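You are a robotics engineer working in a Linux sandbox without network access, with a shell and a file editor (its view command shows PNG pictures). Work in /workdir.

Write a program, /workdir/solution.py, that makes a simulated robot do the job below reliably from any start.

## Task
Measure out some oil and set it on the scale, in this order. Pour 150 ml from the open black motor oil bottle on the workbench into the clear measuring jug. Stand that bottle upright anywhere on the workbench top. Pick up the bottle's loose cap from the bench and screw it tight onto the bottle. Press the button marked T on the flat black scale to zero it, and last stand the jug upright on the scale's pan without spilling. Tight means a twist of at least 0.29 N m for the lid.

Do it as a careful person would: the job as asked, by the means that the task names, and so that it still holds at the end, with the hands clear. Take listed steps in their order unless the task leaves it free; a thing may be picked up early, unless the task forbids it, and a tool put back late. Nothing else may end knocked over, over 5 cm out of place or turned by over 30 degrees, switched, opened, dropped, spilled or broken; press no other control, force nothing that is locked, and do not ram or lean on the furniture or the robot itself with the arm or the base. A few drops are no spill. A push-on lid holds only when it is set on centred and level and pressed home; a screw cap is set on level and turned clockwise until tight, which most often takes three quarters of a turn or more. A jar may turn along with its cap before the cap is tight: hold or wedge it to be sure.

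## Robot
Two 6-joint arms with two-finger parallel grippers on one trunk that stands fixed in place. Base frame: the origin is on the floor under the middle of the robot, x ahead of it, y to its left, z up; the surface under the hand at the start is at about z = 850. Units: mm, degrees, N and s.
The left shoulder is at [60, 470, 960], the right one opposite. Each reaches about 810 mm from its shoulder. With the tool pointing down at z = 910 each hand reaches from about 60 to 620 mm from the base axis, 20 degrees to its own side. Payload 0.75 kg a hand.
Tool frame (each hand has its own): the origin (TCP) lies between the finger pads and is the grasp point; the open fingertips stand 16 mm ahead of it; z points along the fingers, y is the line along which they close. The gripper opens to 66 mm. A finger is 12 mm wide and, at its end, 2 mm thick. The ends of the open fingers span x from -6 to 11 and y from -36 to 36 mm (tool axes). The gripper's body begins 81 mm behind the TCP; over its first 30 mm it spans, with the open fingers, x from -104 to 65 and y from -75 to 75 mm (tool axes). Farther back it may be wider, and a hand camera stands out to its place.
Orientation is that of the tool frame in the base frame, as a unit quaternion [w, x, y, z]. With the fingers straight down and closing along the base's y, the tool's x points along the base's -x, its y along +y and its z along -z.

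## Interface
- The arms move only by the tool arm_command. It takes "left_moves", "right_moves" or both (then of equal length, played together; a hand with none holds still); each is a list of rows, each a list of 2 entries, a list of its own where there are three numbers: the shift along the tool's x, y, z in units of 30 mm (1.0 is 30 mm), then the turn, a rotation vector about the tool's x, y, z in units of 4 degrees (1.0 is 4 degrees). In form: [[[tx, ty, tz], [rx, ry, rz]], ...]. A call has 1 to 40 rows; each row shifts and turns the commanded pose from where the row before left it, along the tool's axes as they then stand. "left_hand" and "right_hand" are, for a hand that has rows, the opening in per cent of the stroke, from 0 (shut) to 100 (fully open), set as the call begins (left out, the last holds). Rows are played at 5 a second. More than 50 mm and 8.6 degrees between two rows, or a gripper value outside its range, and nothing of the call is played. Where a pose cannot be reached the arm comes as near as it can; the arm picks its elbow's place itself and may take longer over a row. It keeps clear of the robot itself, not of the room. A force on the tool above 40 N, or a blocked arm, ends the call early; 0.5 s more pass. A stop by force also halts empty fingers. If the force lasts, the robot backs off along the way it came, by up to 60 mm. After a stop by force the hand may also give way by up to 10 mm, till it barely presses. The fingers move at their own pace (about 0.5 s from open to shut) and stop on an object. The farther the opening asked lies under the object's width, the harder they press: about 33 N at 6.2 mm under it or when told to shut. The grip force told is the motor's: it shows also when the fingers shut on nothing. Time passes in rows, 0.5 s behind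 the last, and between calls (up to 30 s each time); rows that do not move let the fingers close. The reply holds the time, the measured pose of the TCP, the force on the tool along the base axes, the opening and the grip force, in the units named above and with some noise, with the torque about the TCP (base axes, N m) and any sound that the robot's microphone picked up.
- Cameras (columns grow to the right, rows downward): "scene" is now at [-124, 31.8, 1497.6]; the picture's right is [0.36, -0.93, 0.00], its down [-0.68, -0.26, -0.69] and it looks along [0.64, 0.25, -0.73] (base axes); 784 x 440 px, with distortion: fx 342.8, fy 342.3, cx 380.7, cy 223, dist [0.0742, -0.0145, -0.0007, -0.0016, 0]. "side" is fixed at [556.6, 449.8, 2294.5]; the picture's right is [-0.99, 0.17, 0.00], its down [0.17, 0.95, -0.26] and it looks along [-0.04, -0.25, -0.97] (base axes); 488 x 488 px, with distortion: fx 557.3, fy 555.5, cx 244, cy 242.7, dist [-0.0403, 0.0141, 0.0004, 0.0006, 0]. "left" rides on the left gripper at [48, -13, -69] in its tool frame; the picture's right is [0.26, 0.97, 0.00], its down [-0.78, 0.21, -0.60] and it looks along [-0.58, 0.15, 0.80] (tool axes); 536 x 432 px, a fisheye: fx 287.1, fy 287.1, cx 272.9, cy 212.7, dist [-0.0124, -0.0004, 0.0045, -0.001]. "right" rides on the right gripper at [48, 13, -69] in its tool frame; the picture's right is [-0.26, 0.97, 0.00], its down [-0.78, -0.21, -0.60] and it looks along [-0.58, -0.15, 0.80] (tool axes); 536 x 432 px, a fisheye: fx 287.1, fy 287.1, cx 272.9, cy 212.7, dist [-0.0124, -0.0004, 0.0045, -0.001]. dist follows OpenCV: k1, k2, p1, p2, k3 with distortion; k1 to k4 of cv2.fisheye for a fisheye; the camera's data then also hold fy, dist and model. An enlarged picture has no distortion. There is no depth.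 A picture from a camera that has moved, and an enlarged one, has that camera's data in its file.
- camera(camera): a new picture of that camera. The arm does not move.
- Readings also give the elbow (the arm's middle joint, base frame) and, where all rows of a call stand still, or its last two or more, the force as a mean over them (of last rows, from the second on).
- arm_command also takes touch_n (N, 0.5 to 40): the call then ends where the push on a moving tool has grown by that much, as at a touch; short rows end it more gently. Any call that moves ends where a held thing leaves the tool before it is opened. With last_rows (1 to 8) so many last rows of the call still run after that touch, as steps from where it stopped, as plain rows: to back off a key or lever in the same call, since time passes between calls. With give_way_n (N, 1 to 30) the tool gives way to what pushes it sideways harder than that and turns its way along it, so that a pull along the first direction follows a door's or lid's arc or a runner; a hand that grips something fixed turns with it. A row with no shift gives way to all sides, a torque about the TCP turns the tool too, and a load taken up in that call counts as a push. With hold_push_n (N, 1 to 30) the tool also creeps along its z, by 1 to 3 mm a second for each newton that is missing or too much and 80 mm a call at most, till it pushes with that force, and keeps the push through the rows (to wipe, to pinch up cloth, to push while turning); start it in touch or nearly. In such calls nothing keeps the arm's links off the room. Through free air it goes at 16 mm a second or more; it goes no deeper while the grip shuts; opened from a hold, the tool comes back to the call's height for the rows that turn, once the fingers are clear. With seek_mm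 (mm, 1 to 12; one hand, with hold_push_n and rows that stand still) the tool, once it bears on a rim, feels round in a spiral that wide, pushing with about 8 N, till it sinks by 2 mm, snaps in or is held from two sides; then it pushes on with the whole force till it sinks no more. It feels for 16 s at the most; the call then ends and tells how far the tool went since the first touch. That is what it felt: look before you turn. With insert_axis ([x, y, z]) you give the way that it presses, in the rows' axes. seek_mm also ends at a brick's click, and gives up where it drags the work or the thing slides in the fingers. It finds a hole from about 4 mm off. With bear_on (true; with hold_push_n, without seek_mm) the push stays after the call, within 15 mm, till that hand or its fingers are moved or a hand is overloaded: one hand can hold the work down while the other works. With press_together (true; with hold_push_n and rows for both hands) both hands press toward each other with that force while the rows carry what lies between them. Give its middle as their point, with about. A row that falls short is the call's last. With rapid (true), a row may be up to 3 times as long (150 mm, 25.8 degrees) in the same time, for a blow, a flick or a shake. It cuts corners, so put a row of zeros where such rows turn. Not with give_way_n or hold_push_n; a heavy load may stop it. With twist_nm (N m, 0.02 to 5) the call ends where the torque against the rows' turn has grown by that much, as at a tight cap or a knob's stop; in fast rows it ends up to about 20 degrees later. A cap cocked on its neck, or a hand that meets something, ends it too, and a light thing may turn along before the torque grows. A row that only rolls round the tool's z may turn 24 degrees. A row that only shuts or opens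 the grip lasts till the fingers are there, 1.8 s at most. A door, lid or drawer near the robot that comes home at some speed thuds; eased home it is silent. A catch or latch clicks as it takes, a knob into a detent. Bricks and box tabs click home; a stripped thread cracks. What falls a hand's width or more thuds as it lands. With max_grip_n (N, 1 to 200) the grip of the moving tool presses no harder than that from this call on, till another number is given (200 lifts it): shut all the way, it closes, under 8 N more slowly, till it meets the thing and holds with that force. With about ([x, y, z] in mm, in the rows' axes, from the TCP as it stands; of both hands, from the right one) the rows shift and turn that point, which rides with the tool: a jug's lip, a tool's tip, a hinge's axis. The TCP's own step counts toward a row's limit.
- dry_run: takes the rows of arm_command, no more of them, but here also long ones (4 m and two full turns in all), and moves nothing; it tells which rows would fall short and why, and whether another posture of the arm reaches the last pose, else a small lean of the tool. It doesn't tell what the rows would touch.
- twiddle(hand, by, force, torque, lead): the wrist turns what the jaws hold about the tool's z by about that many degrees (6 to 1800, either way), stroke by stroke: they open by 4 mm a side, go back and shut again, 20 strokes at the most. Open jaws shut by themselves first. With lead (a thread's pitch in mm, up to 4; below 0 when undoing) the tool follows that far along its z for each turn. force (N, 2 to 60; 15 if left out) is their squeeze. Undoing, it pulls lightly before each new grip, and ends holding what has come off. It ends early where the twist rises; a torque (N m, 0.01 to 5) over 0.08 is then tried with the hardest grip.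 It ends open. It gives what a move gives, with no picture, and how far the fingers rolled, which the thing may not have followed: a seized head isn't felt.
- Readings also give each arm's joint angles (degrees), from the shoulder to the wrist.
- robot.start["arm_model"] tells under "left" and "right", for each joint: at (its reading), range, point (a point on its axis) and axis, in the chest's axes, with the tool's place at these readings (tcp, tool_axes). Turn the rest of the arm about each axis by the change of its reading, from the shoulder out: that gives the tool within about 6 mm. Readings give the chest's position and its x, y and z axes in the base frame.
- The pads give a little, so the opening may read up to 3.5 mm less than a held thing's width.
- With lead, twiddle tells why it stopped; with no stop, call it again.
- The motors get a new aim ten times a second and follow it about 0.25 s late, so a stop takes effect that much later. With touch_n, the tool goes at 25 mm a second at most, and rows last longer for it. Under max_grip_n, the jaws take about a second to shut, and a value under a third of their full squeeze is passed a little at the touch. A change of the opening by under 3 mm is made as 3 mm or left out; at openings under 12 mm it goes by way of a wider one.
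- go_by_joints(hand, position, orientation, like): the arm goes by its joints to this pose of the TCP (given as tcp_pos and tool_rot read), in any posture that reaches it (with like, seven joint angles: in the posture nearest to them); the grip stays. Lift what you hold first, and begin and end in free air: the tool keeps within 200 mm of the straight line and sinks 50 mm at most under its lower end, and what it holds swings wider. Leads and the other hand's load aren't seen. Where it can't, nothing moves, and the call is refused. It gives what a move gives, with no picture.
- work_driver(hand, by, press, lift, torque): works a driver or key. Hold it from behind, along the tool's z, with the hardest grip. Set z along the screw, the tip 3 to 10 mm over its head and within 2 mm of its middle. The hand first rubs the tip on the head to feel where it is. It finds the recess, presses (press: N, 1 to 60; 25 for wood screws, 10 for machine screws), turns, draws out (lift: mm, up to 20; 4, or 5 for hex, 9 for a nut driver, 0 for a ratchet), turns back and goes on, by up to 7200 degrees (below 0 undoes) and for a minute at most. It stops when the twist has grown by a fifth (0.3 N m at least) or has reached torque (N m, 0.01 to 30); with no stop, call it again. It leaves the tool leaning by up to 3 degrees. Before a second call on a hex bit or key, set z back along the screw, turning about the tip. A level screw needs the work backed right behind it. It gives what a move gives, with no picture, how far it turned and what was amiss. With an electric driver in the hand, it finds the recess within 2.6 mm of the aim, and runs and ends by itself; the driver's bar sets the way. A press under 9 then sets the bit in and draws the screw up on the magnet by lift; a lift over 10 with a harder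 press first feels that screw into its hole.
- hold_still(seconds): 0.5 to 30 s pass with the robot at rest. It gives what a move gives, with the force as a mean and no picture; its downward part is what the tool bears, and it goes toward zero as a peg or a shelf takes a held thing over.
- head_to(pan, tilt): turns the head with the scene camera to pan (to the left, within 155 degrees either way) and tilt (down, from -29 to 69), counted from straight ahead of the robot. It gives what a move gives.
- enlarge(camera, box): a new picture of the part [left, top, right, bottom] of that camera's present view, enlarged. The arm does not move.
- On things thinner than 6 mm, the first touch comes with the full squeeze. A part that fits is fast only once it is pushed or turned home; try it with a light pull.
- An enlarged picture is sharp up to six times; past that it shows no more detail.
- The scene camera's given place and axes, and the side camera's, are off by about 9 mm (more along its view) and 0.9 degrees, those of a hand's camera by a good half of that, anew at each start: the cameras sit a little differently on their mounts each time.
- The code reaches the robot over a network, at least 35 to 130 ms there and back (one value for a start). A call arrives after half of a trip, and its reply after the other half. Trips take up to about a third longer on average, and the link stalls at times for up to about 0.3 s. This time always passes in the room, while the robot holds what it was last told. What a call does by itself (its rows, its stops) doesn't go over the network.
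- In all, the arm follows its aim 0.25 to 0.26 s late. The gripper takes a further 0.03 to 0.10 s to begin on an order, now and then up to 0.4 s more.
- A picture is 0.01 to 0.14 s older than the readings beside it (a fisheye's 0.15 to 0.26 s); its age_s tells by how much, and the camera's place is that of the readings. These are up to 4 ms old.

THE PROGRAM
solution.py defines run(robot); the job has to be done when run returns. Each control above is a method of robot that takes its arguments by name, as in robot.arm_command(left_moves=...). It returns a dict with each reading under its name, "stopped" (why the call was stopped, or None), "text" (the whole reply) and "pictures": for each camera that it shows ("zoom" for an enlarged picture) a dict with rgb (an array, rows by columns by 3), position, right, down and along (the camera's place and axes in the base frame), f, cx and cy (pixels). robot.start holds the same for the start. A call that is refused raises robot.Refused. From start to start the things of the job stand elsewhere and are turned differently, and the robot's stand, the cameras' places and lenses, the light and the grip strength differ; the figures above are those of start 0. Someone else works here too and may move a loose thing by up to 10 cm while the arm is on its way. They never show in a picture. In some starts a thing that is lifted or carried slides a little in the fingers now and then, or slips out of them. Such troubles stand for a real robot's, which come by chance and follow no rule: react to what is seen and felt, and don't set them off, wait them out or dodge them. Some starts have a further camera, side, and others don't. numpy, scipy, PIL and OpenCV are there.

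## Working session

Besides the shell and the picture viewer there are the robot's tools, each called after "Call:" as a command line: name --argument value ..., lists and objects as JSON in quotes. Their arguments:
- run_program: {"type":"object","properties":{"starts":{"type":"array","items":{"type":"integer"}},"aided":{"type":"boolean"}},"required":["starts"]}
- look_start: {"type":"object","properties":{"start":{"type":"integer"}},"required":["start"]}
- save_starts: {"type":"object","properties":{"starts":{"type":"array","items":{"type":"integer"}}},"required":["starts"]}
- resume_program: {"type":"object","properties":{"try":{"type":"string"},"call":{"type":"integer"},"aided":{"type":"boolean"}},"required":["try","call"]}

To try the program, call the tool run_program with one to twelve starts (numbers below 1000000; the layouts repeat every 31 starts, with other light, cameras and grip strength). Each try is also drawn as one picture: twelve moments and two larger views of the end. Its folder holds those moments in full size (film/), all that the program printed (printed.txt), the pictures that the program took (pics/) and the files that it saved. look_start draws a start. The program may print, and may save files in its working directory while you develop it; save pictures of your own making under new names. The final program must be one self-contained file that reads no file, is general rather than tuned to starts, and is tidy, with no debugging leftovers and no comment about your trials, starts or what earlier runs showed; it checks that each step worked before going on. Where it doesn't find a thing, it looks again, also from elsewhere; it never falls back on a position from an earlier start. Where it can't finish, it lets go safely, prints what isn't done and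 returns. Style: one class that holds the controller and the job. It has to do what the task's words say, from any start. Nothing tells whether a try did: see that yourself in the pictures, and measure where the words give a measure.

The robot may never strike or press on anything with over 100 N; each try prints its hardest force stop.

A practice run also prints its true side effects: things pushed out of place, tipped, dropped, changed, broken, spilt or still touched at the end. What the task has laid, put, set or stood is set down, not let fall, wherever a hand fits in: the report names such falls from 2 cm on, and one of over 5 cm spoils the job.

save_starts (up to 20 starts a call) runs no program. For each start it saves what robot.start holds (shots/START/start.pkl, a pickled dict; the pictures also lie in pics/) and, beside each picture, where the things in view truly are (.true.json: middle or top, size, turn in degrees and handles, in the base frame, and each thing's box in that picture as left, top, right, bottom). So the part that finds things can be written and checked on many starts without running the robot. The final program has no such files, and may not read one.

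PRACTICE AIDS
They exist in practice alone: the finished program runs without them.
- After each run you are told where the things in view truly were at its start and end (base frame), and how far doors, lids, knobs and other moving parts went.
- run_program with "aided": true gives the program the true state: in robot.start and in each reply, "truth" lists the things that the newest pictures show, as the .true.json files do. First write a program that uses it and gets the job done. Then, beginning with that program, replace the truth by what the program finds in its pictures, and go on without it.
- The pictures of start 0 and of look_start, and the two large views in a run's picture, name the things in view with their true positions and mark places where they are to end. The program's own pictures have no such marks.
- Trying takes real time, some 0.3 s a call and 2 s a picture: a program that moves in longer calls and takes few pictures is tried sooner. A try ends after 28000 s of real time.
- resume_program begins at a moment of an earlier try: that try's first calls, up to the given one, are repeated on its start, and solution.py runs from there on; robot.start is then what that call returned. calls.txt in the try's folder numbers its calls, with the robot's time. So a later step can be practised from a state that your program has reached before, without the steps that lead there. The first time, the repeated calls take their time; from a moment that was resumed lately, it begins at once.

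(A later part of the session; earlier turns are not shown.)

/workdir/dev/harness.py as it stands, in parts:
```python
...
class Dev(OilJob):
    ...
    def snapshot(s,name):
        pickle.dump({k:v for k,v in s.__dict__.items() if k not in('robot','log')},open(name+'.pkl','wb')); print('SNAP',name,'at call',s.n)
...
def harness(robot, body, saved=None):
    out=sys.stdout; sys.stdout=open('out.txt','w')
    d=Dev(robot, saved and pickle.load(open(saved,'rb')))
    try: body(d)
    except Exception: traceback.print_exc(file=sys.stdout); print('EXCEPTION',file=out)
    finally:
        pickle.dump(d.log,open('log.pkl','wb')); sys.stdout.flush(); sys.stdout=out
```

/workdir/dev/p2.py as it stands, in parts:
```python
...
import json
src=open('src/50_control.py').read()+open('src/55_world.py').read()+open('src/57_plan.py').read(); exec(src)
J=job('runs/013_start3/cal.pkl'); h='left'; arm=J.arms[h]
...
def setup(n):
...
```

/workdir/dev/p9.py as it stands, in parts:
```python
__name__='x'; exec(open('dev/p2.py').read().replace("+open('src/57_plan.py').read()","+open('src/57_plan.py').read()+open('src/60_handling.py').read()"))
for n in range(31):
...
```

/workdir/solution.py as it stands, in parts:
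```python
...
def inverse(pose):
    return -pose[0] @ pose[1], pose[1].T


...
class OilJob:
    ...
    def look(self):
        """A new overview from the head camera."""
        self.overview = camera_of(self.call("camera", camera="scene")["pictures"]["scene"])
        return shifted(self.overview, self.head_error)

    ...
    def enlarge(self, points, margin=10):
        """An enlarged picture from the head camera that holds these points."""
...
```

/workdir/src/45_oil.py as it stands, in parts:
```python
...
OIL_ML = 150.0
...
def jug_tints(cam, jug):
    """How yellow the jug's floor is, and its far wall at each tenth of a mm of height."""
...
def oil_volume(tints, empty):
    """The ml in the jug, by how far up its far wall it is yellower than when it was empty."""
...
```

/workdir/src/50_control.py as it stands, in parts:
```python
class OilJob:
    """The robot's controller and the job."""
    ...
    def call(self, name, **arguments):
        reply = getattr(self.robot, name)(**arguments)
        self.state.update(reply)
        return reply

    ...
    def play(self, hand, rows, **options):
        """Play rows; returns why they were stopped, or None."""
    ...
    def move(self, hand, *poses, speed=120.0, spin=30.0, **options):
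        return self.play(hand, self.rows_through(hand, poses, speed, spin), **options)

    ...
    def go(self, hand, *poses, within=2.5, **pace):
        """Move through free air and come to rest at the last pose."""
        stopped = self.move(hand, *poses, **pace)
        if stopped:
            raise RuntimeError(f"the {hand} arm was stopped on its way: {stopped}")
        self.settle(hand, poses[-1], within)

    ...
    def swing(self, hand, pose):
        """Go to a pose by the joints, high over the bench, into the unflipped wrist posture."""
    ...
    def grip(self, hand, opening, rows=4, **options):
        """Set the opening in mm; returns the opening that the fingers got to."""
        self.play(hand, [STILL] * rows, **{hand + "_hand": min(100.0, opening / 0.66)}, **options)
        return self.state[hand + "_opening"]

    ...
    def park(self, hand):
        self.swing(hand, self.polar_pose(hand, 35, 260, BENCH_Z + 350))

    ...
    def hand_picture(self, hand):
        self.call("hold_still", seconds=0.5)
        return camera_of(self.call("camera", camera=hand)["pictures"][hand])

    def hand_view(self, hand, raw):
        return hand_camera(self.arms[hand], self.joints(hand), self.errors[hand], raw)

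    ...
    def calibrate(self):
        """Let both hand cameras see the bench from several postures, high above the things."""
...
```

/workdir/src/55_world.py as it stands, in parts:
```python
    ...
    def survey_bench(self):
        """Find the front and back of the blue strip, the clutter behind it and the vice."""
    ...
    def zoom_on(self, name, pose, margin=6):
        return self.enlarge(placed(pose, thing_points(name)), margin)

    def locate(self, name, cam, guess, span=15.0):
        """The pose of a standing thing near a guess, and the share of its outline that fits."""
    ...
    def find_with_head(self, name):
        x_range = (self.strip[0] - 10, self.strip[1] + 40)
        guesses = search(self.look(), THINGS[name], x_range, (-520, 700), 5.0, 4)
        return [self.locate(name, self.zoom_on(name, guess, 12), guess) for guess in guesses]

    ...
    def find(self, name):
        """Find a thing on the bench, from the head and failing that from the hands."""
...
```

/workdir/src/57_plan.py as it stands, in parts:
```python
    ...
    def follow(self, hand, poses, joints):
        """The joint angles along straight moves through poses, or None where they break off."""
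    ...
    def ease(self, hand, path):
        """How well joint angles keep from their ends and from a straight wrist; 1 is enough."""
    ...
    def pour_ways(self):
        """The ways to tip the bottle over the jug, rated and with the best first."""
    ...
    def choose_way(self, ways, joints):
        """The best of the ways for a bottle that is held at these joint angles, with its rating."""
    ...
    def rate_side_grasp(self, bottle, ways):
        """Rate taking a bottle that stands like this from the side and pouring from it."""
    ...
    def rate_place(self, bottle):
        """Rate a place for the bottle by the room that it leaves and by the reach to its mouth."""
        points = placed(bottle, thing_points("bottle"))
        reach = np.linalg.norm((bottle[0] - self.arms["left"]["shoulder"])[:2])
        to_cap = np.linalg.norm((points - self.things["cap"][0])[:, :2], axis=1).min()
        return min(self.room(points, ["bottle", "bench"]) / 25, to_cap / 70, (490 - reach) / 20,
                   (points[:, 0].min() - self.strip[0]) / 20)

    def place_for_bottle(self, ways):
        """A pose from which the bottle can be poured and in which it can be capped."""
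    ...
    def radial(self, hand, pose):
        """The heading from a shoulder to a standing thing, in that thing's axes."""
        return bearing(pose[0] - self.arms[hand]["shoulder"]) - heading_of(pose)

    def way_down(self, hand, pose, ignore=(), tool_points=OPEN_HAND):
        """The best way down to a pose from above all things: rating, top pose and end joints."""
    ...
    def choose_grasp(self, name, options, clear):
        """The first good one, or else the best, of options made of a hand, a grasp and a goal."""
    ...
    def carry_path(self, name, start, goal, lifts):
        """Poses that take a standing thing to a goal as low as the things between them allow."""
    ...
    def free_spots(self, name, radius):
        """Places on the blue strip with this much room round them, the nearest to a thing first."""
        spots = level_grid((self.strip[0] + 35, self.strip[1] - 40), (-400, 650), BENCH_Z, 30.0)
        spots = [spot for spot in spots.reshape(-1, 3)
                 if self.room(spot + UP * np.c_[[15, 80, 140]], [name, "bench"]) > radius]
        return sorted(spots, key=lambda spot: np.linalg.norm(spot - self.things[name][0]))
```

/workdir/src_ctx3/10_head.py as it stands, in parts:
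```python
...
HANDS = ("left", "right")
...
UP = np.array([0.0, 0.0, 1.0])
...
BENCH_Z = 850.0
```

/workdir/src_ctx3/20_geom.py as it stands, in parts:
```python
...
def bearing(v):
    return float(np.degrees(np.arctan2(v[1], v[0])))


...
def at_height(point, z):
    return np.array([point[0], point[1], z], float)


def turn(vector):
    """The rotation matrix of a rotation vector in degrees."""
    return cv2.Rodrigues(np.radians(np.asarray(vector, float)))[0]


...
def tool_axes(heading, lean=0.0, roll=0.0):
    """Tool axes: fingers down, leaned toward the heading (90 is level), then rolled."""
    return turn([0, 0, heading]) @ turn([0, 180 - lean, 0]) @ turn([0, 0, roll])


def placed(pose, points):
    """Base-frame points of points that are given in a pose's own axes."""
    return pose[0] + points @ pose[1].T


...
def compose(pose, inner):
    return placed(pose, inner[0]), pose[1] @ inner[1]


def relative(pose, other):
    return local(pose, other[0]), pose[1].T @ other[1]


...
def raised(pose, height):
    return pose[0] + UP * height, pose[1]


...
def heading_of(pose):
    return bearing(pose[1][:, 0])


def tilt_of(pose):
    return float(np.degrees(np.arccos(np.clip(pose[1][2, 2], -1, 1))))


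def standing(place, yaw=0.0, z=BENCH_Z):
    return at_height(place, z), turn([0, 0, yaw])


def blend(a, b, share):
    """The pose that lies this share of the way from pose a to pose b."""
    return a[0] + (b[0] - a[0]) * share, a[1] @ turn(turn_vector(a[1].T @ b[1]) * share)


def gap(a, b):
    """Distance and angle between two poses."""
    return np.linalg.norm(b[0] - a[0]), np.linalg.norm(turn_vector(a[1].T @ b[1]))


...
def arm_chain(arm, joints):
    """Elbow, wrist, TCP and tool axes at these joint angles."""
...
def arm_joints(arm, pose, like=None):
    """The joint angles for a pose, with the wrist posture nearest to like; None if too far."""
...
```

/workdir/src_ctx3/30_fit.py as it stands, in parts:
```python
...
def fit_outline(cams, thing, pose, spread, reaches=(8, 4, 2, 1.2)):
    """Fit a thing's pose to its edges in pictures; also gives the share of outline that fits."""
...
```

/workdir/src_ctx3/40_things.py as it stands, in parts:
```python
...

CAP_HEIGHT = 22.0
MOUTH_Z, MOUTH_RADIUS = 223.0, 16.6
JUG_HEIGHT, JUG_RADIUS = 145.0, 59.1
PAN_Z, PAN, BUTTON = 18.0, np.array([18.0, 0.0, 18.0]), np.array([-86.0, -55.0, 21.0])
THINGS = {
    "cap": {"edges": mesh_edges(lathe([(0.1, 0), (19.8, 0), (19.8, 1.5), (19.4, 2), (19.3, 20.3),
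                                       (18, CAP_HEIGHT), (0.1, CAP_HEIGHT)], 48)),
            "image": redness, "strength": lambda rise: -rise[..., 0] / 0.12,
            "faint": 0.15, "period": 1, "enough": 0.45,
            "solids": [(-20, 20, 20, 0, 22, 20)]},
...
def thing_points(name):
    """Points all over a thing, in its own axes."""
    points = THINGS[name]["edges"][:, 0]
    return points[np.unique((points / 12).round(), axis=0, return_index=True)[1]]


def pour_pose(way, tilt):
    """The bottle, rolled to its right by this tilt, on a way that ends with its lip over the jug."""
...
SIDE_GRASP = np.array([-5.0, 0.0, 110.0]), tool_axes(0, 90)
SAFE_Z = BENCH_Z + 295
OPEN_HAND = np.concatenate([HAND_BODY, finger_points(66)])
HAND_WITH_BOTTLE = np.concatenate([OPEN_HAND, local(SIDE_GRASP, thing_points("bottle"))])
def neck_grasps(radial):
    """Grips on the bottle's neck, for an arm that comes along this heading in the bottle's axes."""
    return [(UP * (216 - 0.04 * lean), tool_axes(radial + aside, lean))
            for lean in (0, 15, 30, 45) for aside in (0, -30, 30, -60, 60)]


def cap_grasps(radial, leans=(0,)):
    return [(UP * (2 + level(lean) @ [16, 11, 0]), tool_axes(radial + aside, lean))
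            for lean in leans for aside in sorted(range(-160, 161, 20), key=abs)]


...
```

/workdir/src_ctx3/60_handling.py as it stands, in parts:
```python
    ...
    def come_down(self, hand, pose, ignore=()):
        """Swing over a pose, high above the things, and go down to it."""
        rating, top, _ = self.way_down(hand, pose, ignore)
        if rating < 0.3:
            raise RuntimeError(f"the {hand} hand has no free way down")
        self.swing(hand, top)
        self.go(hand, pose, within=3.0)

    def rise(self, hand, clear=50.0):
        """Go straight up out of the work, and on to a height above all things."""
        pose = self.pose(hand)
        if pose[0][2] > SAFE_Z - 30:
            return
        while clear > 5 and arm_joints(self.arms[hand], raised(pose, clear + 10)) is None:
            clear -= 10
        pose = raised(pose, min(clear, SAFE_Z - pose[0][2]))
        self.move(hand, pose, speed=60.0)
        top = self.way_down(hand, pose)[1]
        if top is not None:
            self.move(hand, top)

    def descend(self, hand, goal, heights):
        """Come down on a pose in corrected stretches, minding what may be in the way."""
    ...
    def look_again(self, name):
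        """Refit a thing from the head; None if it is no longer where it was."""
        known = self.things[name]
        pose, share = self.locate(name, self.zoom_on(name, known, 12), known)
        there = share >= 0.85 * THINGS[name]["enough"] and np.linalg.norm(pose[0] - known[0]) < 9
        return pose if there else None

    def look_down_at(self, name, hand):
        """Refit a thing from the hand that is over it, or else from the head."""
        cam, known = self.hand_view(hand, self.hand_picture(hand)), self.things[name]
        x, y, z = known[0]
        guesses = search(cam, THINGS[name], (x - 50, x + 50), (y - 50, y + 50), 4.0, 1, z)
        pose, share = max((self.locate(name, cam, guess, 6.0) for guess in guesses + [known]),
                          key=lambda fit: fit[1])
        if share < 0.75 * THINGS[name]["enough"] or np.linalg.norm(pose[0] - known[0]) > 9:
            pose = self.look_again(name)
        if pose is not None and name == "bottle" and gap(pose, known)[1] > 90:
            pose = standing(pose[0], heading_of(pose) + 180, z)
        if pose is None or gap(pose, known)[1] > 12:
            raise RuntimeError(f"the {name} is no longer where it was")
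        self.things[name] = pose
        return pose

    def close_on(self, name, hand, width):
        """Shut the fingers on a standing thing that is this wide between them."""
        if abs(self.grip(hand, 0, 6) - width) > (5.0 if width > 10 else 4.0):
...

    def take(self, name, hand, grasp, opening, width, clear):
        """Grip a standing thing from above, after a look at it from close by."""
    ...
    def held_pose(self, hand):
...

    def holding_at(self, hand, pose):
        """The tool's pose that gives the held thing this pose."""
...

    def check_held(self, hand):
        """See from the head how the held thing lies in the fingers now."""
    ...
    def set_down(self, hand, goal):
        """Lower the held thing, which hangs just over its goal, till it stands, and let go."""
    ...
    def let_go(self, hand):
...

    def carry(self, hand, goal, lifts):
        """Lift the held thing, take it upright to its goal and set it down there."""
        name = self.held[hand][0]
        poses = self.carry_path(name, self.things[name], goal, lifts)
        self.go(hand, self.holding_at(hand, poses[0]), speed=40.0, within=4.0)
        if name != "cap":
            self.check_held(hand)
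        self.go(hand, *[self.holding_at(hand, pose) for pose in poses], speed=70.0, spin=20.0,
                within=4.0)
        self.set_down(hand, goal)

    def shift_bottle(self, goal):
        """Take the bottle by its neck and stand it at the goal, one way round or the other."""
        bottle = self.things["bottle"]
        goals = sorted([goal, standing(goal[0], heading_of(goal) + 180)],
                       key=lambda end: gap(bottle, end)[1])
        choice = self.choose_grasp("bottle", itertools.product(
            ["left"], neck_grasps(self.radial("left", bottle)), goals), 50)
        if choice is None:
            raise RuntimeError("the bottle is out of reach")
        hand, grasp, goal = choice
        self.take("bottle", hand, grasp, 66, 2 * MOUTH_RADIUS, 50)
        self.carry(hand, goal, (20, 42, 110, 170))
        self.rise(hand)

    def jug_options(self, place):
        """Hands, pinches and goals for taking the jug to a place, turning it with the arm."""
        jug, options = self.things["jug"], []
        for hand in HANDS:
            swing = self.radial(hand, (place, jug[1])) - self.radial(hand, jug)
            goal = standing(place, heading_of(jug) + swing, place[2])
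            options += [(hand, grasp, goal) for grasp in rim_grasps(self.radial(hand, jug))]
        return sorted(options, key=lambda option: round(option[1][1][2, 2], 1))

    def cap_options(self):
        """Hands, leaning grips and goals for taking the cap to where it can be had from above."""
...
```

```bash
cd /workdir; python3 - <<'EOF'
def sub(path, old, new):
    s=open(path).read(); assert s.count(old)==1,(path,old,s.count(old)); open(path,'w').write(s.replace(old,new))
sub('src/60_handling.py','''    def rise(self, hand, clear=50.0):
        """Go straight up out of the work, and on to a height above all things."""
        pose = self.pose(hand)
        if pose[0][2] > SAFE_Z - 30:
            return
        while clear > 5 and arm_joints(self.arms[hand], raised(pose, clear + 10)) is None:
            clear -= 10
        pose = raised(pose, min(clear, SAFE_Z - pose[0][2]))
        self.move(hand, pose, speed=60.0)
        top = self.way_down(hand, pose)[1]
        if top is not None:
            self.move(hand, top)
''','''    def rise(self, hand):
        """Go straight up as far as the arm can, and on to a height above all things."""
        pose, joints = self.pose(hand), self.joints(hand)
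        least = min(0.6, self.ease(hand, joints[None]) - 0.1)
        for clear in np.arange(SAFE_Z - pose[0][2], 10, -15):
            if self.ease(hand, self.follow(hand, [raised(pose, clear)], joints)) > least:
                self.move(hand, raised(pose, min(clear, 25)), speed=40.0)
                self.move(hand, raised(pose, clear), speed=80.0)
                break
        top = self.way_down(hand, self.pose(hand))[1]
        if top is not None and self.pose(hand)[0][2] < SAFE_Z - 15:
            self.move(hand, top)
''')
sub('src/60_handling.py','''    def look_down_at(self, name, hand):''','''    def refresh(self, *names):
        """Bring the places of standing things up to date, as far as the head can see them."""
        for name in names:
            pose = self.look_again(name)
            if pose is None:
                pose, share = max(self.find_with_head(name), key=lambda fit: fit[1])
                if share < THINGS[name]["enough"]:
                    continue
            self.things[name] = pose

    def look_down_at(self, name, hand):''')
sub('src/60_handling.py','''    def carry(self, hand, goal, lifts):
        """Lift the held thing, take it upright to its goal and set it down there."""
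''','''    def carry(self, hand, goal, lifts):
        """Lift the held thing and take it upright to just over its goal."""
''')
sub('src/60_handling.py','''                within=4.0)
        self.set_down(hand, goal)

''','''                within=4.0)

    def put_back(self, hand):
        """Stand the held thing where it was taken from, or near there if that place is taken."""
        name = self.held[hand][0]
        self.refresh(*[other for other in THINGS if other != name])
        home = self.things[name]
        if self.room(placed(home, thing_points(name)), [name, "bench"]) < 3:
            home = standing(next(iter(self.free_spots(name, 75)), home[0]), heading_of(home))
        low = self.holding_at(hand, raised(home, 20))
        if name == "cap":
            self.rise(hand)
            self.come_down(hand, low, [name])
        else:
            self.go(hand, raised(low, max(self.held_pose(hand)[0][2] - home[0][2] - 20, 0)), low,
                    speed=70.0, spin=20.0, within=4.0)
        self.set_down(hand, home)

    def shift(self, name, options, opening, width):
        """Take a thing to a handier place on the bench, by the best of these options."""
        choice = self.choose_grasp(name, options, 50)
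        if choice is None:
            raise RuntimeError(f"the {name} is out of reach")
        hand, grasp, goal = choice
        self.take(name, hand, grasp, opening, width, 50)
        self.carry(hand, goal, (20, 42, 110, 170))
        self.set_down(hand, goal)
        self.rise(hand)
        self.park(hand)

''')
s=open('src/60_handling.py').read()
a=s.index('    def shift_bottle(self, goal):'); b=s.index('    def jug_options')
s=s[:a]+'''    def bottle_options(self, goal):
        """Hands, grips on the neck and goals for standing the bottle either way round at a goal."""
        bottle = self.things["bottle"]
        goals = sorted([goal, standing(goal[0], heading_of(goal) + 180)],
                       key=lambda end: gap(bottle, end)[1])
        return [(hand, grasp, end) for hand in HANDS
                for grasp in neck_grasps(self.radial(hand, bottle)) for end in goals]

'''+s[b:]
open('src/60_handling.py','w').write(s)

open('src/70_pour.py','w').write('''
    # ------------------------------------------------------------ pouring

    def ready_bottle(self, ways):
        """Have the bottle stand where it can be taken from the side, and later be capped."""
        bottle = self.things["bottle"]
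        for place in (bottle, standing(bottle[0], heading_of(bottle) + 180)):
            if min(self.rate_place(place), self.rate_side_grasp(place, ways)) >= 0.8:
                break
        else:
            place = self.place_for_bottle(ways)
            if place is None:
                raise RuntimeError("there is no free place to work with the bottle")
            self.shift("bottle", self.bottle_options(place), 66, 2 * MOUTH_RADIUS)
        self.things["bottle"] = standing(self.things["bottle"][0], heading_of(place))

    def take_bottle(self):
        """Come down over the bottle with level fingers, grip its flat sides and lift it."""
        bottle = self.things["bottle"]
        self.grip("left", 66, 1)
        self.swing("left", (bottle[0] + UP * 295, tool_axes(heading_of(bottle), 10)))
        grasp = compose(self.look_down_at("bottle", "left"), SIDE_GRASP)
        self.swing("left", raised(grasp, 185))
        self.go("left", raised(grasp, 140), speed=60.0)
        if self.look_again("bottle") is None:
            raise RuntimeError("the bottle is no longer where it was")
        self.descend("left", grasp, (110, 90, 70, 50, 25, 0))
        self.close_on("bottle", "left", 57.0)
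        self.go("left", raised(self.pose("left"), 35), speed=40.0, within=5.0)
        self.check_held("left")

    def tip_bottle(self, way, *tilts):
        self.go("left", *[self.holding_at("left", pour_pose(way, tilt)) for tilt in tilts],
                speed=60.0, spin=12.0, within=4.0)

    def roll_bottle(self, angle):
        """Tip the bottle on or back by the wrist's last joint alone."""
        count = int(abs(angle) / 6.5) + 1
        if self.play("left", [[[0.0, 0.0, 0.0], [0.0, 0.0, angle / count / 4]]] * count):
            raise RuntimeError("the bottle met something over the jug")

    def read_jug(self):
        """The ml of oil in the jug, from a new picture."""
        jug, thing = self.things["jug"], THINGS["jug"]
        cam = self.zoom_on("jug", jug)
        pose, share = fit_outline([cam], thing, jug, [3, 3, 0, 0, 0, 0], (3, 1.2))
        if share < 0.6 * thing["enough"] or gap(pose, jug)[0] > 4:
            raise RuntimeError("the jug is no longer under the bottle")
        tints = jug_tints(cam, jug[0])
        self.empty_jug = self.empty_jug or tints
        return oil_volume(tints, self.empty_jug)

    def let_flow(self, way, volume):
        """Tip on in steps that keep the flow gentle, till the jug is about to have enough."""
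        begun, rate, aimed = volume, 0.0, 0.0
        while volume + 1.2 * rate < OIL_ML:
            tilt, then = tilt_of(self.held_pose("left")), self.state["time_s"]
            if tilt > 118:
                raise RuntimeError("the bottle holds too little oil")
            wanted = np.clip((OIL_ML - volume) / 6, 3.0, 13.0)
            step = 0.4 * (np.sqrt(wanted) - np.sqrt(rate)) + 0.02 * rate
            if volume < begun + 3 and wanted > 6:
                self.move("left", self.holding_at("left", pour_pose(way, tilt + 1.5 * step)))
                aimed = tilt
            elif tilt > aimed + 12:
                self.move("left", self.holding_at("left", pour_pose(way, tilt + step)))
                aimed = tilt
            else:
                self.roll_bottle(step)
            before, volume = volume, self.read_jug()
            rate = max(0.3 * rate + 0.7 * (volume - before) / (self.state["time_s"] - then), 0.0)

    def measure_out(self, way):
        """Pour, read the jug at rest, and top it up if it is short."""
        volume = self.read_jug()
        self.tip_bottle(way, 64)
        back = 0.0
        while volume < OIL_ML - 7:
            self.roll_bottle(back)
            try:
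                self.let_flow(way, volume)
            finally:
                self.roll_bottle(-12.0 * ("left" in self.held))
            self.call("hold_still", seconds=3.0)
            volume, back = self.read_jug(), 11.0
        return volume

    def pour_oil(self):
        if self.poured:
            return
        for name in THINGS:
            self.find(name)
        ways = self.pour_ways()
        self.ready_bottle(ways)
        self.take_bottle()
        self.refresh("jug")
        way = self.choose_way(self.pour_ways(), self.joints("left"))[1]
        if way is None:
            raise RuntimeError("the bottle cannot be brought over the jug")
        start, here = self.holding_at("left", pour_pose(way, 0)), self.pose("left")
        self.go("left", (at_height(here[0], start[0][2]), here[1]), start, speed=70.0, spin=20.0,
                within=5.0)
        self.check_held("left")
        self.tip_bottle(way, 30, 55)
        try:
            self.check_held("left")
            print(f"Poured about {self.measure_out(way):.0f} ml.")
            self.poured = True
        finally:
            if "left" in self.held:
                self.tip_bottle(way, 55, 30, 0)

    def stand_bottle(self):
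        if "left" in self.held:
            self.put_back("left")
        self.rise("left")
        self.park("left")
        self.find("bottle")
''')

open('src/75_cap.py','w').write('''
    # ------------------------------------------------------------ capping

    def cap_on_neck(self):
        """The cap's height over the bottle's foot, if the head sees it on the neck, else None."""
        guess = raised(standing(self.things["bottle"][0]), CAP_TIGHT_Z + 1)
        cam, thing = self.zoom_on("cap", guess, 12), THINGS["cap"]
        fits = [fit_outline([cam], thing, raised(guess, z), [1, 1, 8, 0, 0, 0], (6, 4, 2, 1.2))
                for z in (0, 8, 16)]
        pose, share = max(fits, key=lambda fit: fit[1])
        return pose[0][2] - BENCH_Z if share > 0.8 * thing["enough"] else None

    def take_cap(self):
        """Grip the cap from straight above, after bringing it within easy reach if need be."""
        for _ in range(2):
            grasps = cap_grasps(self.radial("left", self.find("cap")))
            choice = self.choose_grasp("cap", itertools.product(["left"], grasps, [None]), 55)
            if choice is not None:
                self.take("cap", "left", choice[1], 62, CAP_WIDTH, 55)
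                self.rise("left")
                return
            self.shift("cap", self.cap_options(), 62, CAP_WIDTH)
        raise RuntimeError("the cap cannot be gripped from above")

    def over_neck(self, height):
        """The tool at this height over the bottle, with its wrist wound up for a long turn."""
        place = self.things["bottle"][0]
        return place + UP * height, tool_axes(bearing(place - self.arms["left"]["shoulder"]), 0, -160)

    def seat_cap(self):
        """Set the held cap level and centred on the neck."""
        self.come_down("left", self.over_neck(275), ["bottle"])
        cam = self.hand_view("left", self.hand_picture("left"))
        cap, share = fit_outline([cam], THINGS["cap"], self.held_pose("left"), [3, 3, 3, 2, 2, 0],
                                 (6, 4, 2, 1.2))
        if share < 0.7 * THINGS["cap"]["enough"]:
            raise RuntimeError("the cap is not seen in the hand")
        self.held["left"] = "cap", relative(self.pose("left"), cap)
        self.look_down_at("bottle", "left")

        def tool_at(height):
            place, axes = self.over_neck(height)
            return place - axes @ self.held["left"][1][0], axes

        self.go("left", tool_at(MOUTH_Z + 12), speed=30.0, within=1.5)
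        self.go("left", tool_at(MOUTH_Z + 5), speed=30.0, within=1.0)
        for height in (MOUTH_Z - 1, MOUTH_Z - 7, MOUTH_Z - 13):
            self.move("left", tool_at(height), speed=20.0)
        if self.held_pose("left")[0][2] - BENCH_Z > MOUTH_Z - 6:
            raise RuntimeError("the cap did not go over the neck")
        del self.held["left"]

    def regrip_cap(self, height):
        """Take the cap that sits on the neck anew, with the wrist wound up."""
        self.grip("left", 66, 1)
        self.come_down("left", self.over_neck(275), ["bottle"])
        self.look_down_at("bottle", "left")
        self.descend("left", self.over_neck(height + 18), (25, 12, 0))
        if abs(self.grip("left", 0, 6) - CAP_WIDTH) > 5:
            raise RuntimeError("the fingers did not close on the cap as they should")

    def screw_cap(self):
        """Turn the cap on as far as the wrist goes, pushing so that the bottle stays put."""
        room = self.joints("left")[5] - self.arms["left"]["range"][5, 0] - 6
        stopped = self.play("left", [[[0.0, 0.0, 0.0], [0.0, 0.0, room / 160]]] * 40,
                            hold_push_n=22, twist_nm=0.42)
        twist = self.state["left_moment"][2]
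        self.let_go("left")
        self.rise("left")
        self.park("left")
        return bool(stopped) or twist > 0.45

    def cap_bottle(self):
        self.find("bottle")
        if self.cap_on_neck() is None:
            self.take_cap()
            self.seat_cap()
        else:
            self.regrip_cap(self.cap_on_neck())
        for _ in range(4):
            tight = self.screw_cap()
            self.find("bottle")
            height = self.cap_on_neck()
            if height is None:
                raise RuntimeError("the cap is not on the bottle")
            if tight and height < CAP_TIGHT_Z + 3:
                return
            self.regrip_cap(height)
        raise RuntimeError("the cap does not get tight")
''')

open('src/80_scale.py','w').write('''
    # ------------------------------------------------------------ the scale

    def zero_scale(self):
        """Press the T button with the tips of the shut fingers."""
        scale = self.find("scale")
        self.refresh("jug")
        options = [(hand, (BUTTON - axes @ FINGERTIP, axes), None) for hand in HANDS[::-1]
                   for lean in (0, 20, 35) for aside in (0, -30, 30, -60, 60, -90, 90)
                   for axes in [tool_axes(self.radial(hand, scale) + aside, lean)]]
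        choice = self.choose_grasp("scale", options, 60)
        if choice is None:
            raise RuntimeError("the scale's button is out of reach")
        hand, press, _ = choice
        self.grip(hand, 0, 1)
        self.come_down(hand, raised(compose(scale, press), 60), ["scale"])
        press = compose(self.look_down_at("scale", hand), press)
        self.go(hand, raised(press, 25), speed=40.0, within=1.5)
        self.move(hand, raised(press, 10), speed=25.0)
        self.move(hand, raised(press, -6), speed=10.0, touch_n=8.0)
        heard = self.state["text"]
        self.rise(hand)
        self.park(hand)
        return heard

    def jug_on_pan(self):
        guess = standing(placed(self.things["scale"], PAN), 0, BENCH_Z + PAN_Z)
        pose, share = self.locate("jug", self.zoom_on("jug", guess, 20), guess, 25.0)
        return share > 0.85 * THINGS["jug"]["enough"] and gap(pose, guess)[0] < 22

    def weigh_jug(self):
        """Pinch the jug's wall and stand the jug in the middle of the pan."""
        place = placed(self.find("scale"), PAN)
        self.find("jug")
        choice = self.choose_grasp("jug", self.jug_options(place), 50)
        if choice is None:
            raise RuntimeError("the jug is out of reach")
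        hand, grasp, goal = choice
        self.take("jug", hand, grasp, 38, 1.5, 50)
        self.carry(hand, goal, (16, 40, 80))
        self.set_down(hand, goal)
        self.rise(hand)
        self.park(hand)
        if not self.jug_on_pan():
            raise RuntimeError("the jug is not seen on the pan")
''')

open('src/90_job.py','w').write('''
    # ------------------------------------------------------------ the job

    def prepare(self):
        self.calibrate()
        self.survey_bench()

    def clear_hand(self, hand):
        """Set down what a hand holds, and take the hand out of the work."""
        if hand in self.held:
            try:
                self.put_back(hand)
            except (RuntimeError, self.robot.Refused):
                if hand in self.held:
                    drop = self.held_pose(hand)[0][2] - BENCH_Z + 3
                    self.move(hand, raised(self.pose(hand), -drop), speed=25.0, touch_n=12.0)
        self.let_go(hand)
        self.rise(hand)
        self.park(hand)

    def attempt(self, step, tries=5):
        """Do a step; after a mishap clear the hands, look again and begin the step anew."""
        for _ in range(tries):
            try:
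                step()
                return True
            except (RuntimeError, self.robot.Refused) as mishap:
                print(f"Mishap: {mishap}.")
            for hand in HANDS:
                try:
                    self.clear_hand(hand)
                except (RuntimeError, self.robot.Refused) as mishap:
                    print(f"Mishap: {mishap}.")
        return False

    def work(self):
        steps = [(self.prepare, "find the bench"), (self.pour_oil, "pour the oil"),
                 (self.stand_bottle, "stand the bottle"), (self.cap_bottle, "screw the cap on"),
                 (self.zero_scale, "zero the scale"), (self.weigh_jug, "stand the jug on the scale")]
        for number, (step, _) in enumerate(steps):
            if not self.attempt(step):
                print("Not done: " + ", ".join(words for _, words in steps[number:]) + ".")
                return
        print("The job is done.")


def run(robot):
    OilJob(robot).work()
''')
sub('src/40_things.py','CAP_HEIGHT = 22.0\n','CAP_HEIGHT, CAP_WIDTH, CAP_TIGHT_Z = 22.0, 38.4, 205.0\n')
sub('src/40_things.py','SAFE_Z = BENCH_Z + 295\n','FINGERTIP = np.array([2.5, 0.0, 16.0])\nSAFE_Z = BENCH_Z + 295\n')
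EOF
cat > dev/p10.py <<'EOF'
__name__='x'; exec(open('dev/p2.py').read().replace("open('src/50_control.py').read()+open('src/55_world.py').read()+open('src/57_plan.py').read()","''.join(open(f).read() for f in sorted(glob.glob('src/[5-9]*.py')))"))
if len(sys.argv)>1:
  for n in range(31):
    setup(n); t0=time.time(); W=J.pour_ways(); P=J.place_for_bottle(W); B=J.things['bottle']
    c0=J.choose_grasp('bottle',J.bottle_options(P),50)
    J.things['bottle']=P
    g=compose(P,SIDE_GRASP); q0=arm_joints(arm,(P[0]+UP*295,tool_axes(heading_of(P),10))); q1=arm_joints(arm,raised(g,185))
    low=min(J.room(placed(arm_chain(arm,q0+(q1-q0)*s)[2:],OPEN_HAND)) for s in np.linspace(0,1,20))
    j=J.choose_grasp('jug',J.jug_options(placed(J.things['scale'],PAN)),55)
    cp=J.carry_path('jug',J.things['jug'],j[2],(16,40,80))
    st=[blend(a,b,s) for a,b in zip(cp,cp[1:]) for s in np.linspace(0,1,8)]
    print(n,J.things['jug'][0][:2],[round(w[0],1) for w in W[:4]],W[0][1][1:],P[0][:2],round(J.rate_side_grasp(P,W),1),c0 and (c0[0][0],round(180-tilt_of(c0[1]))),'swing',round(low),round(J.ease('left',q0[None]),1),'jug',j and (j[0][0],round(180-tilt_of(j[1]))),'lift',cp[0][0][2]-868,'room',round(min(J.room(placed(p,thing_points('jug')),['jug','bench']) for p in st)),round(min(J.room(placed(compose(p,j[1]),OPEN_HAND),['jug','bench']) for p in st)),round(time.time()-t0,1))
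EOF
timeout 550 python3 -u dev/p10.py 1
```

```text
0 [391.76 115.21] [np.float64(1.5), np.float64(1.7), 2.0, np.float64(1.3)] (-25, 0) [482.96 348.62] 1.4 ('l', 0) swing 30 2.6 jug ('l', 35) lift 16.0 room 14 92 1.6
1 [327.48 152.62] [1.4, np.float64(1.4), np.float64(1.3), 1.5] (-40, 55) [437.15 243.28] 1.4 ('l', 0) swing 31 2.6 jug ('l', 20) lift 16.0 room 14 44 1.9
2 [383.81  96.17] [np.float64(1.1), np.float64(1.2), np.float64(1.3), np.float64(1.5)] (-10, 55) [482.96 348.62] 1.1 ('l', 0) swing 30 2.6 jug ('l', 35) lift 16.0 room 14 120 1.5
3 [397.47 197.36] [np.float64(1.3), np.float64(1.4), np.float64(1.3), np.float64(1.3)] (-40, 55) [449.42 312.57] 1.0 ('l', 0) swing 32 2.8 jug ('l', 35) lift 16.0 room 14 101 5.8
4 [459.61 190.58] [np.float64(1.3), np.float64(1.4), np.float64(1.3), np.float64(1.4)] (-40, 55) [482.96 348.62] 1.3 ('l', 0) swing 30 2.6 jug ('l', 35) lift 16.0 room 14 79 1.6
5 [452.   172.24] [1.5, np.float64(1.3), np.float64(1.4), np.float64(1.3)] (-10, 0) [482.96 348.62] 1.4 ('l', 0) swing 30 2.6 jug ('l', 35) lift 16.0 room 14 24 1.5
6 [378.02 139.73] [1.3, np.float64(2.1), 1.6, np.float64(1.4)] (-25, 0) [482.96 348.62] 1.3 ('l', 0) swing 30 2.6 jug ('l', 35) lift 16.0 room 14 83 1.6
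7 [419.07 103.98] [np.float64(1.1), 1.5, np.float64(1.3), np.float64(2.1)] (-25, 0) [482.96 348.62] 1.1 ('l', 0) swing 30 2.6 jug ('l', 35) lift 16.0 room 14 92 1.5
8 [424.23  51.67] [np.float64(1.3), np.float64(1.3), np.float64(1.3), np.float64(2.1)] (-40, 55) [467.96 305.07] 1.3 ('l', 0) swing 30 2.6 jug ('r', 35) lift 16.0 room 14 120 1.6
9 [387.74 106.67] [np.float64(1.5), np.float64(1.9), 2.0, np.float64(1.3)] (-25, 0) [482.96 348.62] 1.4 ('l', 0) swing 30 2.6 jug ('l', 35) lift 16.0 room 14 99 1.5
10 [398.83  91.81] [np.float64(1.5), 1.3, np.float64(1.5), np.float64(2.1)] (-25, 0) [482.96 348.62] 1.4 ('l', 0) swing 30 2.6 jug ('l', 35) lift 16.0 room 14 107 1.5
11 [332.31 123.91] [1.5, np.float64(1.5), 1.7, np.float64(2.1)] (-40, 0) [482.96 348.62] 1.4 ('l', 0) swing 30 2.6 jug ('l', 35) lift 16.0 room 14 113 1.5
12 [384.18 133.43] [1.5, np.float64(2.1), 1.7, np.float64(1.4)] (-25, 0) [482.96 348.62] 1.4 ('l', 0) swing 30 2.6 jug ('l', 50) lift 16.0 room 14 108 1.7
13 [352.05 194.78] [np.float64(1.4), np.float64(1.3), np.float64(1.3), 1.7] (-40, 55) [440.65 292.4 ] 1.1 ('l', 0) swing 32 2.8 jug ('l', 20) lift 16.0 room 14 33 3.8
14 [398.69 136.79] [np.float64(1.1), np.float64(1.5), np.float64(1.8), np.float64(1.3)] (-25, 0) [482.96 348.62] 1.1 ('l', 0) swing 30 2.6 jug ('l', 35) lift 16.0 room 14 120 1.5
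15 [380.11 153.47] [1.3, np.float64(2.1), 1.5, np.float64(1.4)] (-25, 0) [482.96 348.62] 1.3 ('l', 0) swing 30 2.6 jug ('l', 35) lift 16.0 room 14 72 1.6
16 [334.69 151.08] [1.5, np.float64(1.4), np.float64(1.3), 1.6] (-40, 55) [437.15 243.28] 1.5 ('l', 0) swing 31 2.6 jug ('l', 20) lift 16.0 room 14 90 2.3
17 [393.52 -27.62] [np.float64(1.5), np.float64(1.5), np.float64(1.1), np.float64(2.1)] (-40, 0) [448.5  263.33] 1.4 ('l', 0) swing 30 2.6 jug ('r', 4) lift 16.0 room 14 127 1.6
18 [377.16  72.79] [np.float64(1.5), 1.3, np.float64(2.1), np.float64(2.1)] (-25, 0) [467.96 305.07] 1.4 ('l', 0) swing 30 2.6 jug ('r', 20) lift 16.0 room 14 123 1.8
19 [453.98 -67.73] [np.float64(1.5), np.float64(1.4), np.float64(2.1), np.float64(1.3)] (-25, 0) [448.5  263.33] 1.4 ('l', 0) swing 30 2.6 jug ('r', 4) lift 16.0 room 14 127 1.4
20 [425.08 -70.54] [np.float64(1.1), np.float64(1.5), 2.0, np.float64(1.9)] (-40, 0) [448.5  263.33] 1.1 ('l', 0) swing 30 2.6 jug ('r', 4) lift 16.0 room 14 127 1.5
21 [299.36 167.15] [1.8, np.float64(1.6), 2.0, np.float64(2.7)] (-55, 55) [437.15 243.28] 1.3 ('l', 0) swing 31 2.6 jug ('l', 20) lift 16.0 room 14 27 1.8
22 [319. 105.] [1.5, np.float64(1.5), 1.7, np.float64(2.1)] (-40, 0) [482.96 348.62] 1.4 ('l', 0) swing 30 2.6 jug ('r', 20) lift 16.0 room 14 123 1.8
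23 [453.08   3.31] [np.float64(1.1), np.float64(1.4), 1.9, np.float64(1.2)] (-25, 55) [467.96 305.07] 1.1 ('l', 0) swing 30 2.6 jug ('r', 20) lift 16.0 room 14 123 1.9
24 [349.03  75.62] [np.float64(1.4), 1.4, np.float64(2.1), 1.7] (-40, 0) [467.96 305.07] 1.4 ('l', 0) swing 30 2.6 jug ('r', 20) lift 16.0 room 14 123 2.0
25 [326.74 203.33] [1.0, np.float64(1.4), np.float64(1.3), 1.2] (-40, 55) [440.65 292.4 ] 1.0 ('l', 0) swing 32 2.8 jug ('l', 20) lift 16.0 room 14 53 3.9
26 [460.62  75.52] [np.float64(1.2), np.float64(1.3), np.float64(1.4), np.float64(1.3)] (-10, 0) [467.96 305.07] 1.2 ('l', 0) swing 30 2.6 jug ('r', 35) lift 16.0 room 14 120 1.5
27 [320.21 141.16] [1.1, np.float64(1.5), np.float64(1.4), 1.3] (-40, 0) [482.96 348.62] 1.1 ('l', 0) swing 30 2.6 jug ('l', 35) lift 16.0 room 14 109 1.4
28 [439.99 -24.51] [np.float64(1.5), np.float64(1.8), np.float64(2.1), np.float64(1.3)] (-25, 0) [448.5  263.33] 1.4 ('l', 0) swing 30 2.6 jug ('r', 4) lift 16.0 room 14 127 1.6
29 [391.63 143.4 ] [np.float64(1.5), np.float64(1.7), 1.8, np.float64(1.3)] (-25, 0) [482.96 348.62] 1.4 ('l', 0) swing 30 2.6 jug ('l', 35) lift 16.0 room 14 75 1.5
30 [443.76  -3.79] [np.float64(1.1), np.float64(1.3), np.float64(2.1), np.float64(2.1)] (-40, 0) [467.96 305.07] 1.1 ('l', 0) swing 30 2.6 jug ('r', 20) lift 16.0 room 14 123 1.8
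```

```bash
cd /workdir; cat > dev/full.py <<'EOF'
NAMES=('motor oil bottle','lid','measuring jug')
def attempt(s,step,tries=3):
    print('=== STEP',step.__name__,'t',s.state['time_s'],'real',round(time.time()-T0)); s.tag=step.__name__
    ok=OilJob.attempt(s,step,tries)
    s.look(); print('=== END',step.__name__,ok,{n[:3]:(t.get('centre'),t.get('yaw'),t.get('tilt')) for n,t in s.truth.items() if n in NAMES or 'scale' in n})
    print('=== BELIEF',{n:(p[0].round(1).tolist(),round(heading_of(p))) for n,p in s.things.items()})
    if step.__name__=='weigh_jug' and 'scale' in s.things: s.tag='display'; s.enlarge(placed(s.things['scale'],np.array([[-86,0,18.]])))
    s.snapshot(step.__name__); sys.stdout.flush(); return ok
Dev.attempt=attempt
def logged(name,fmt):
    f=getattr(OilJob,name)
    def g(s,*a,**k):
        r=f(s,*a,**k); print('   >',name,fmt(s,a,r)); return r
    setattr(Dev,name,g)
logged('read_jug',lambda s,a,r:f"t={s.state['time_s']} tilt={tilt_of(s.held_pose('left')):.2f} V={r:.1f}")
logged('find',lambda s,a,r:f"{a[0]} {r[0]} {heading_of(r):.1f}")
logged('look_down_at',lambda s,a,r:f"{a[0]} {r[0]} {heading_of(r):.1f}")
logged('check_held',lambda s,a,r:f"{s.held[a[0]][0]} at {s.held_pose(a[0])[0]} tilt {tilt_of(s.held_pose(a[0])):.1f} tcp-in-thing {inverse(s.held[a[0]][1])[0]}")
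logged('cap_on_neck',lambda s,a,r:f"{r}")
logged('screw_cap',lambda s,a,r:f"{r}")
logged('choose_way',lambda s,a,r:'') if False else None
T0=time.time()
EOF
cat > dev/e13.py <<'EOF'
Dev.measure_out=lambda s,way: 0.0
def run(robot): harness(robot, lambda d: d.work())
EOF
cat > dev/b.sh <<'EOF'
#!/bin/bash
# build a dev program: all of src without its run(), the harness and the named parts
cd /workdir; (cat src/*.py | python3 -c "import sys; s=sys.stdin.read(); print(s[:s.rindex('def run(robot)')])"; cat dev/harness.py dev/full.py "$@") > solution.py; python3 -m py_compile solution.py && echo built
EOF
chmod +x dev/b.sh; dev/b.sh dev/e13.py
```

```text
built
```

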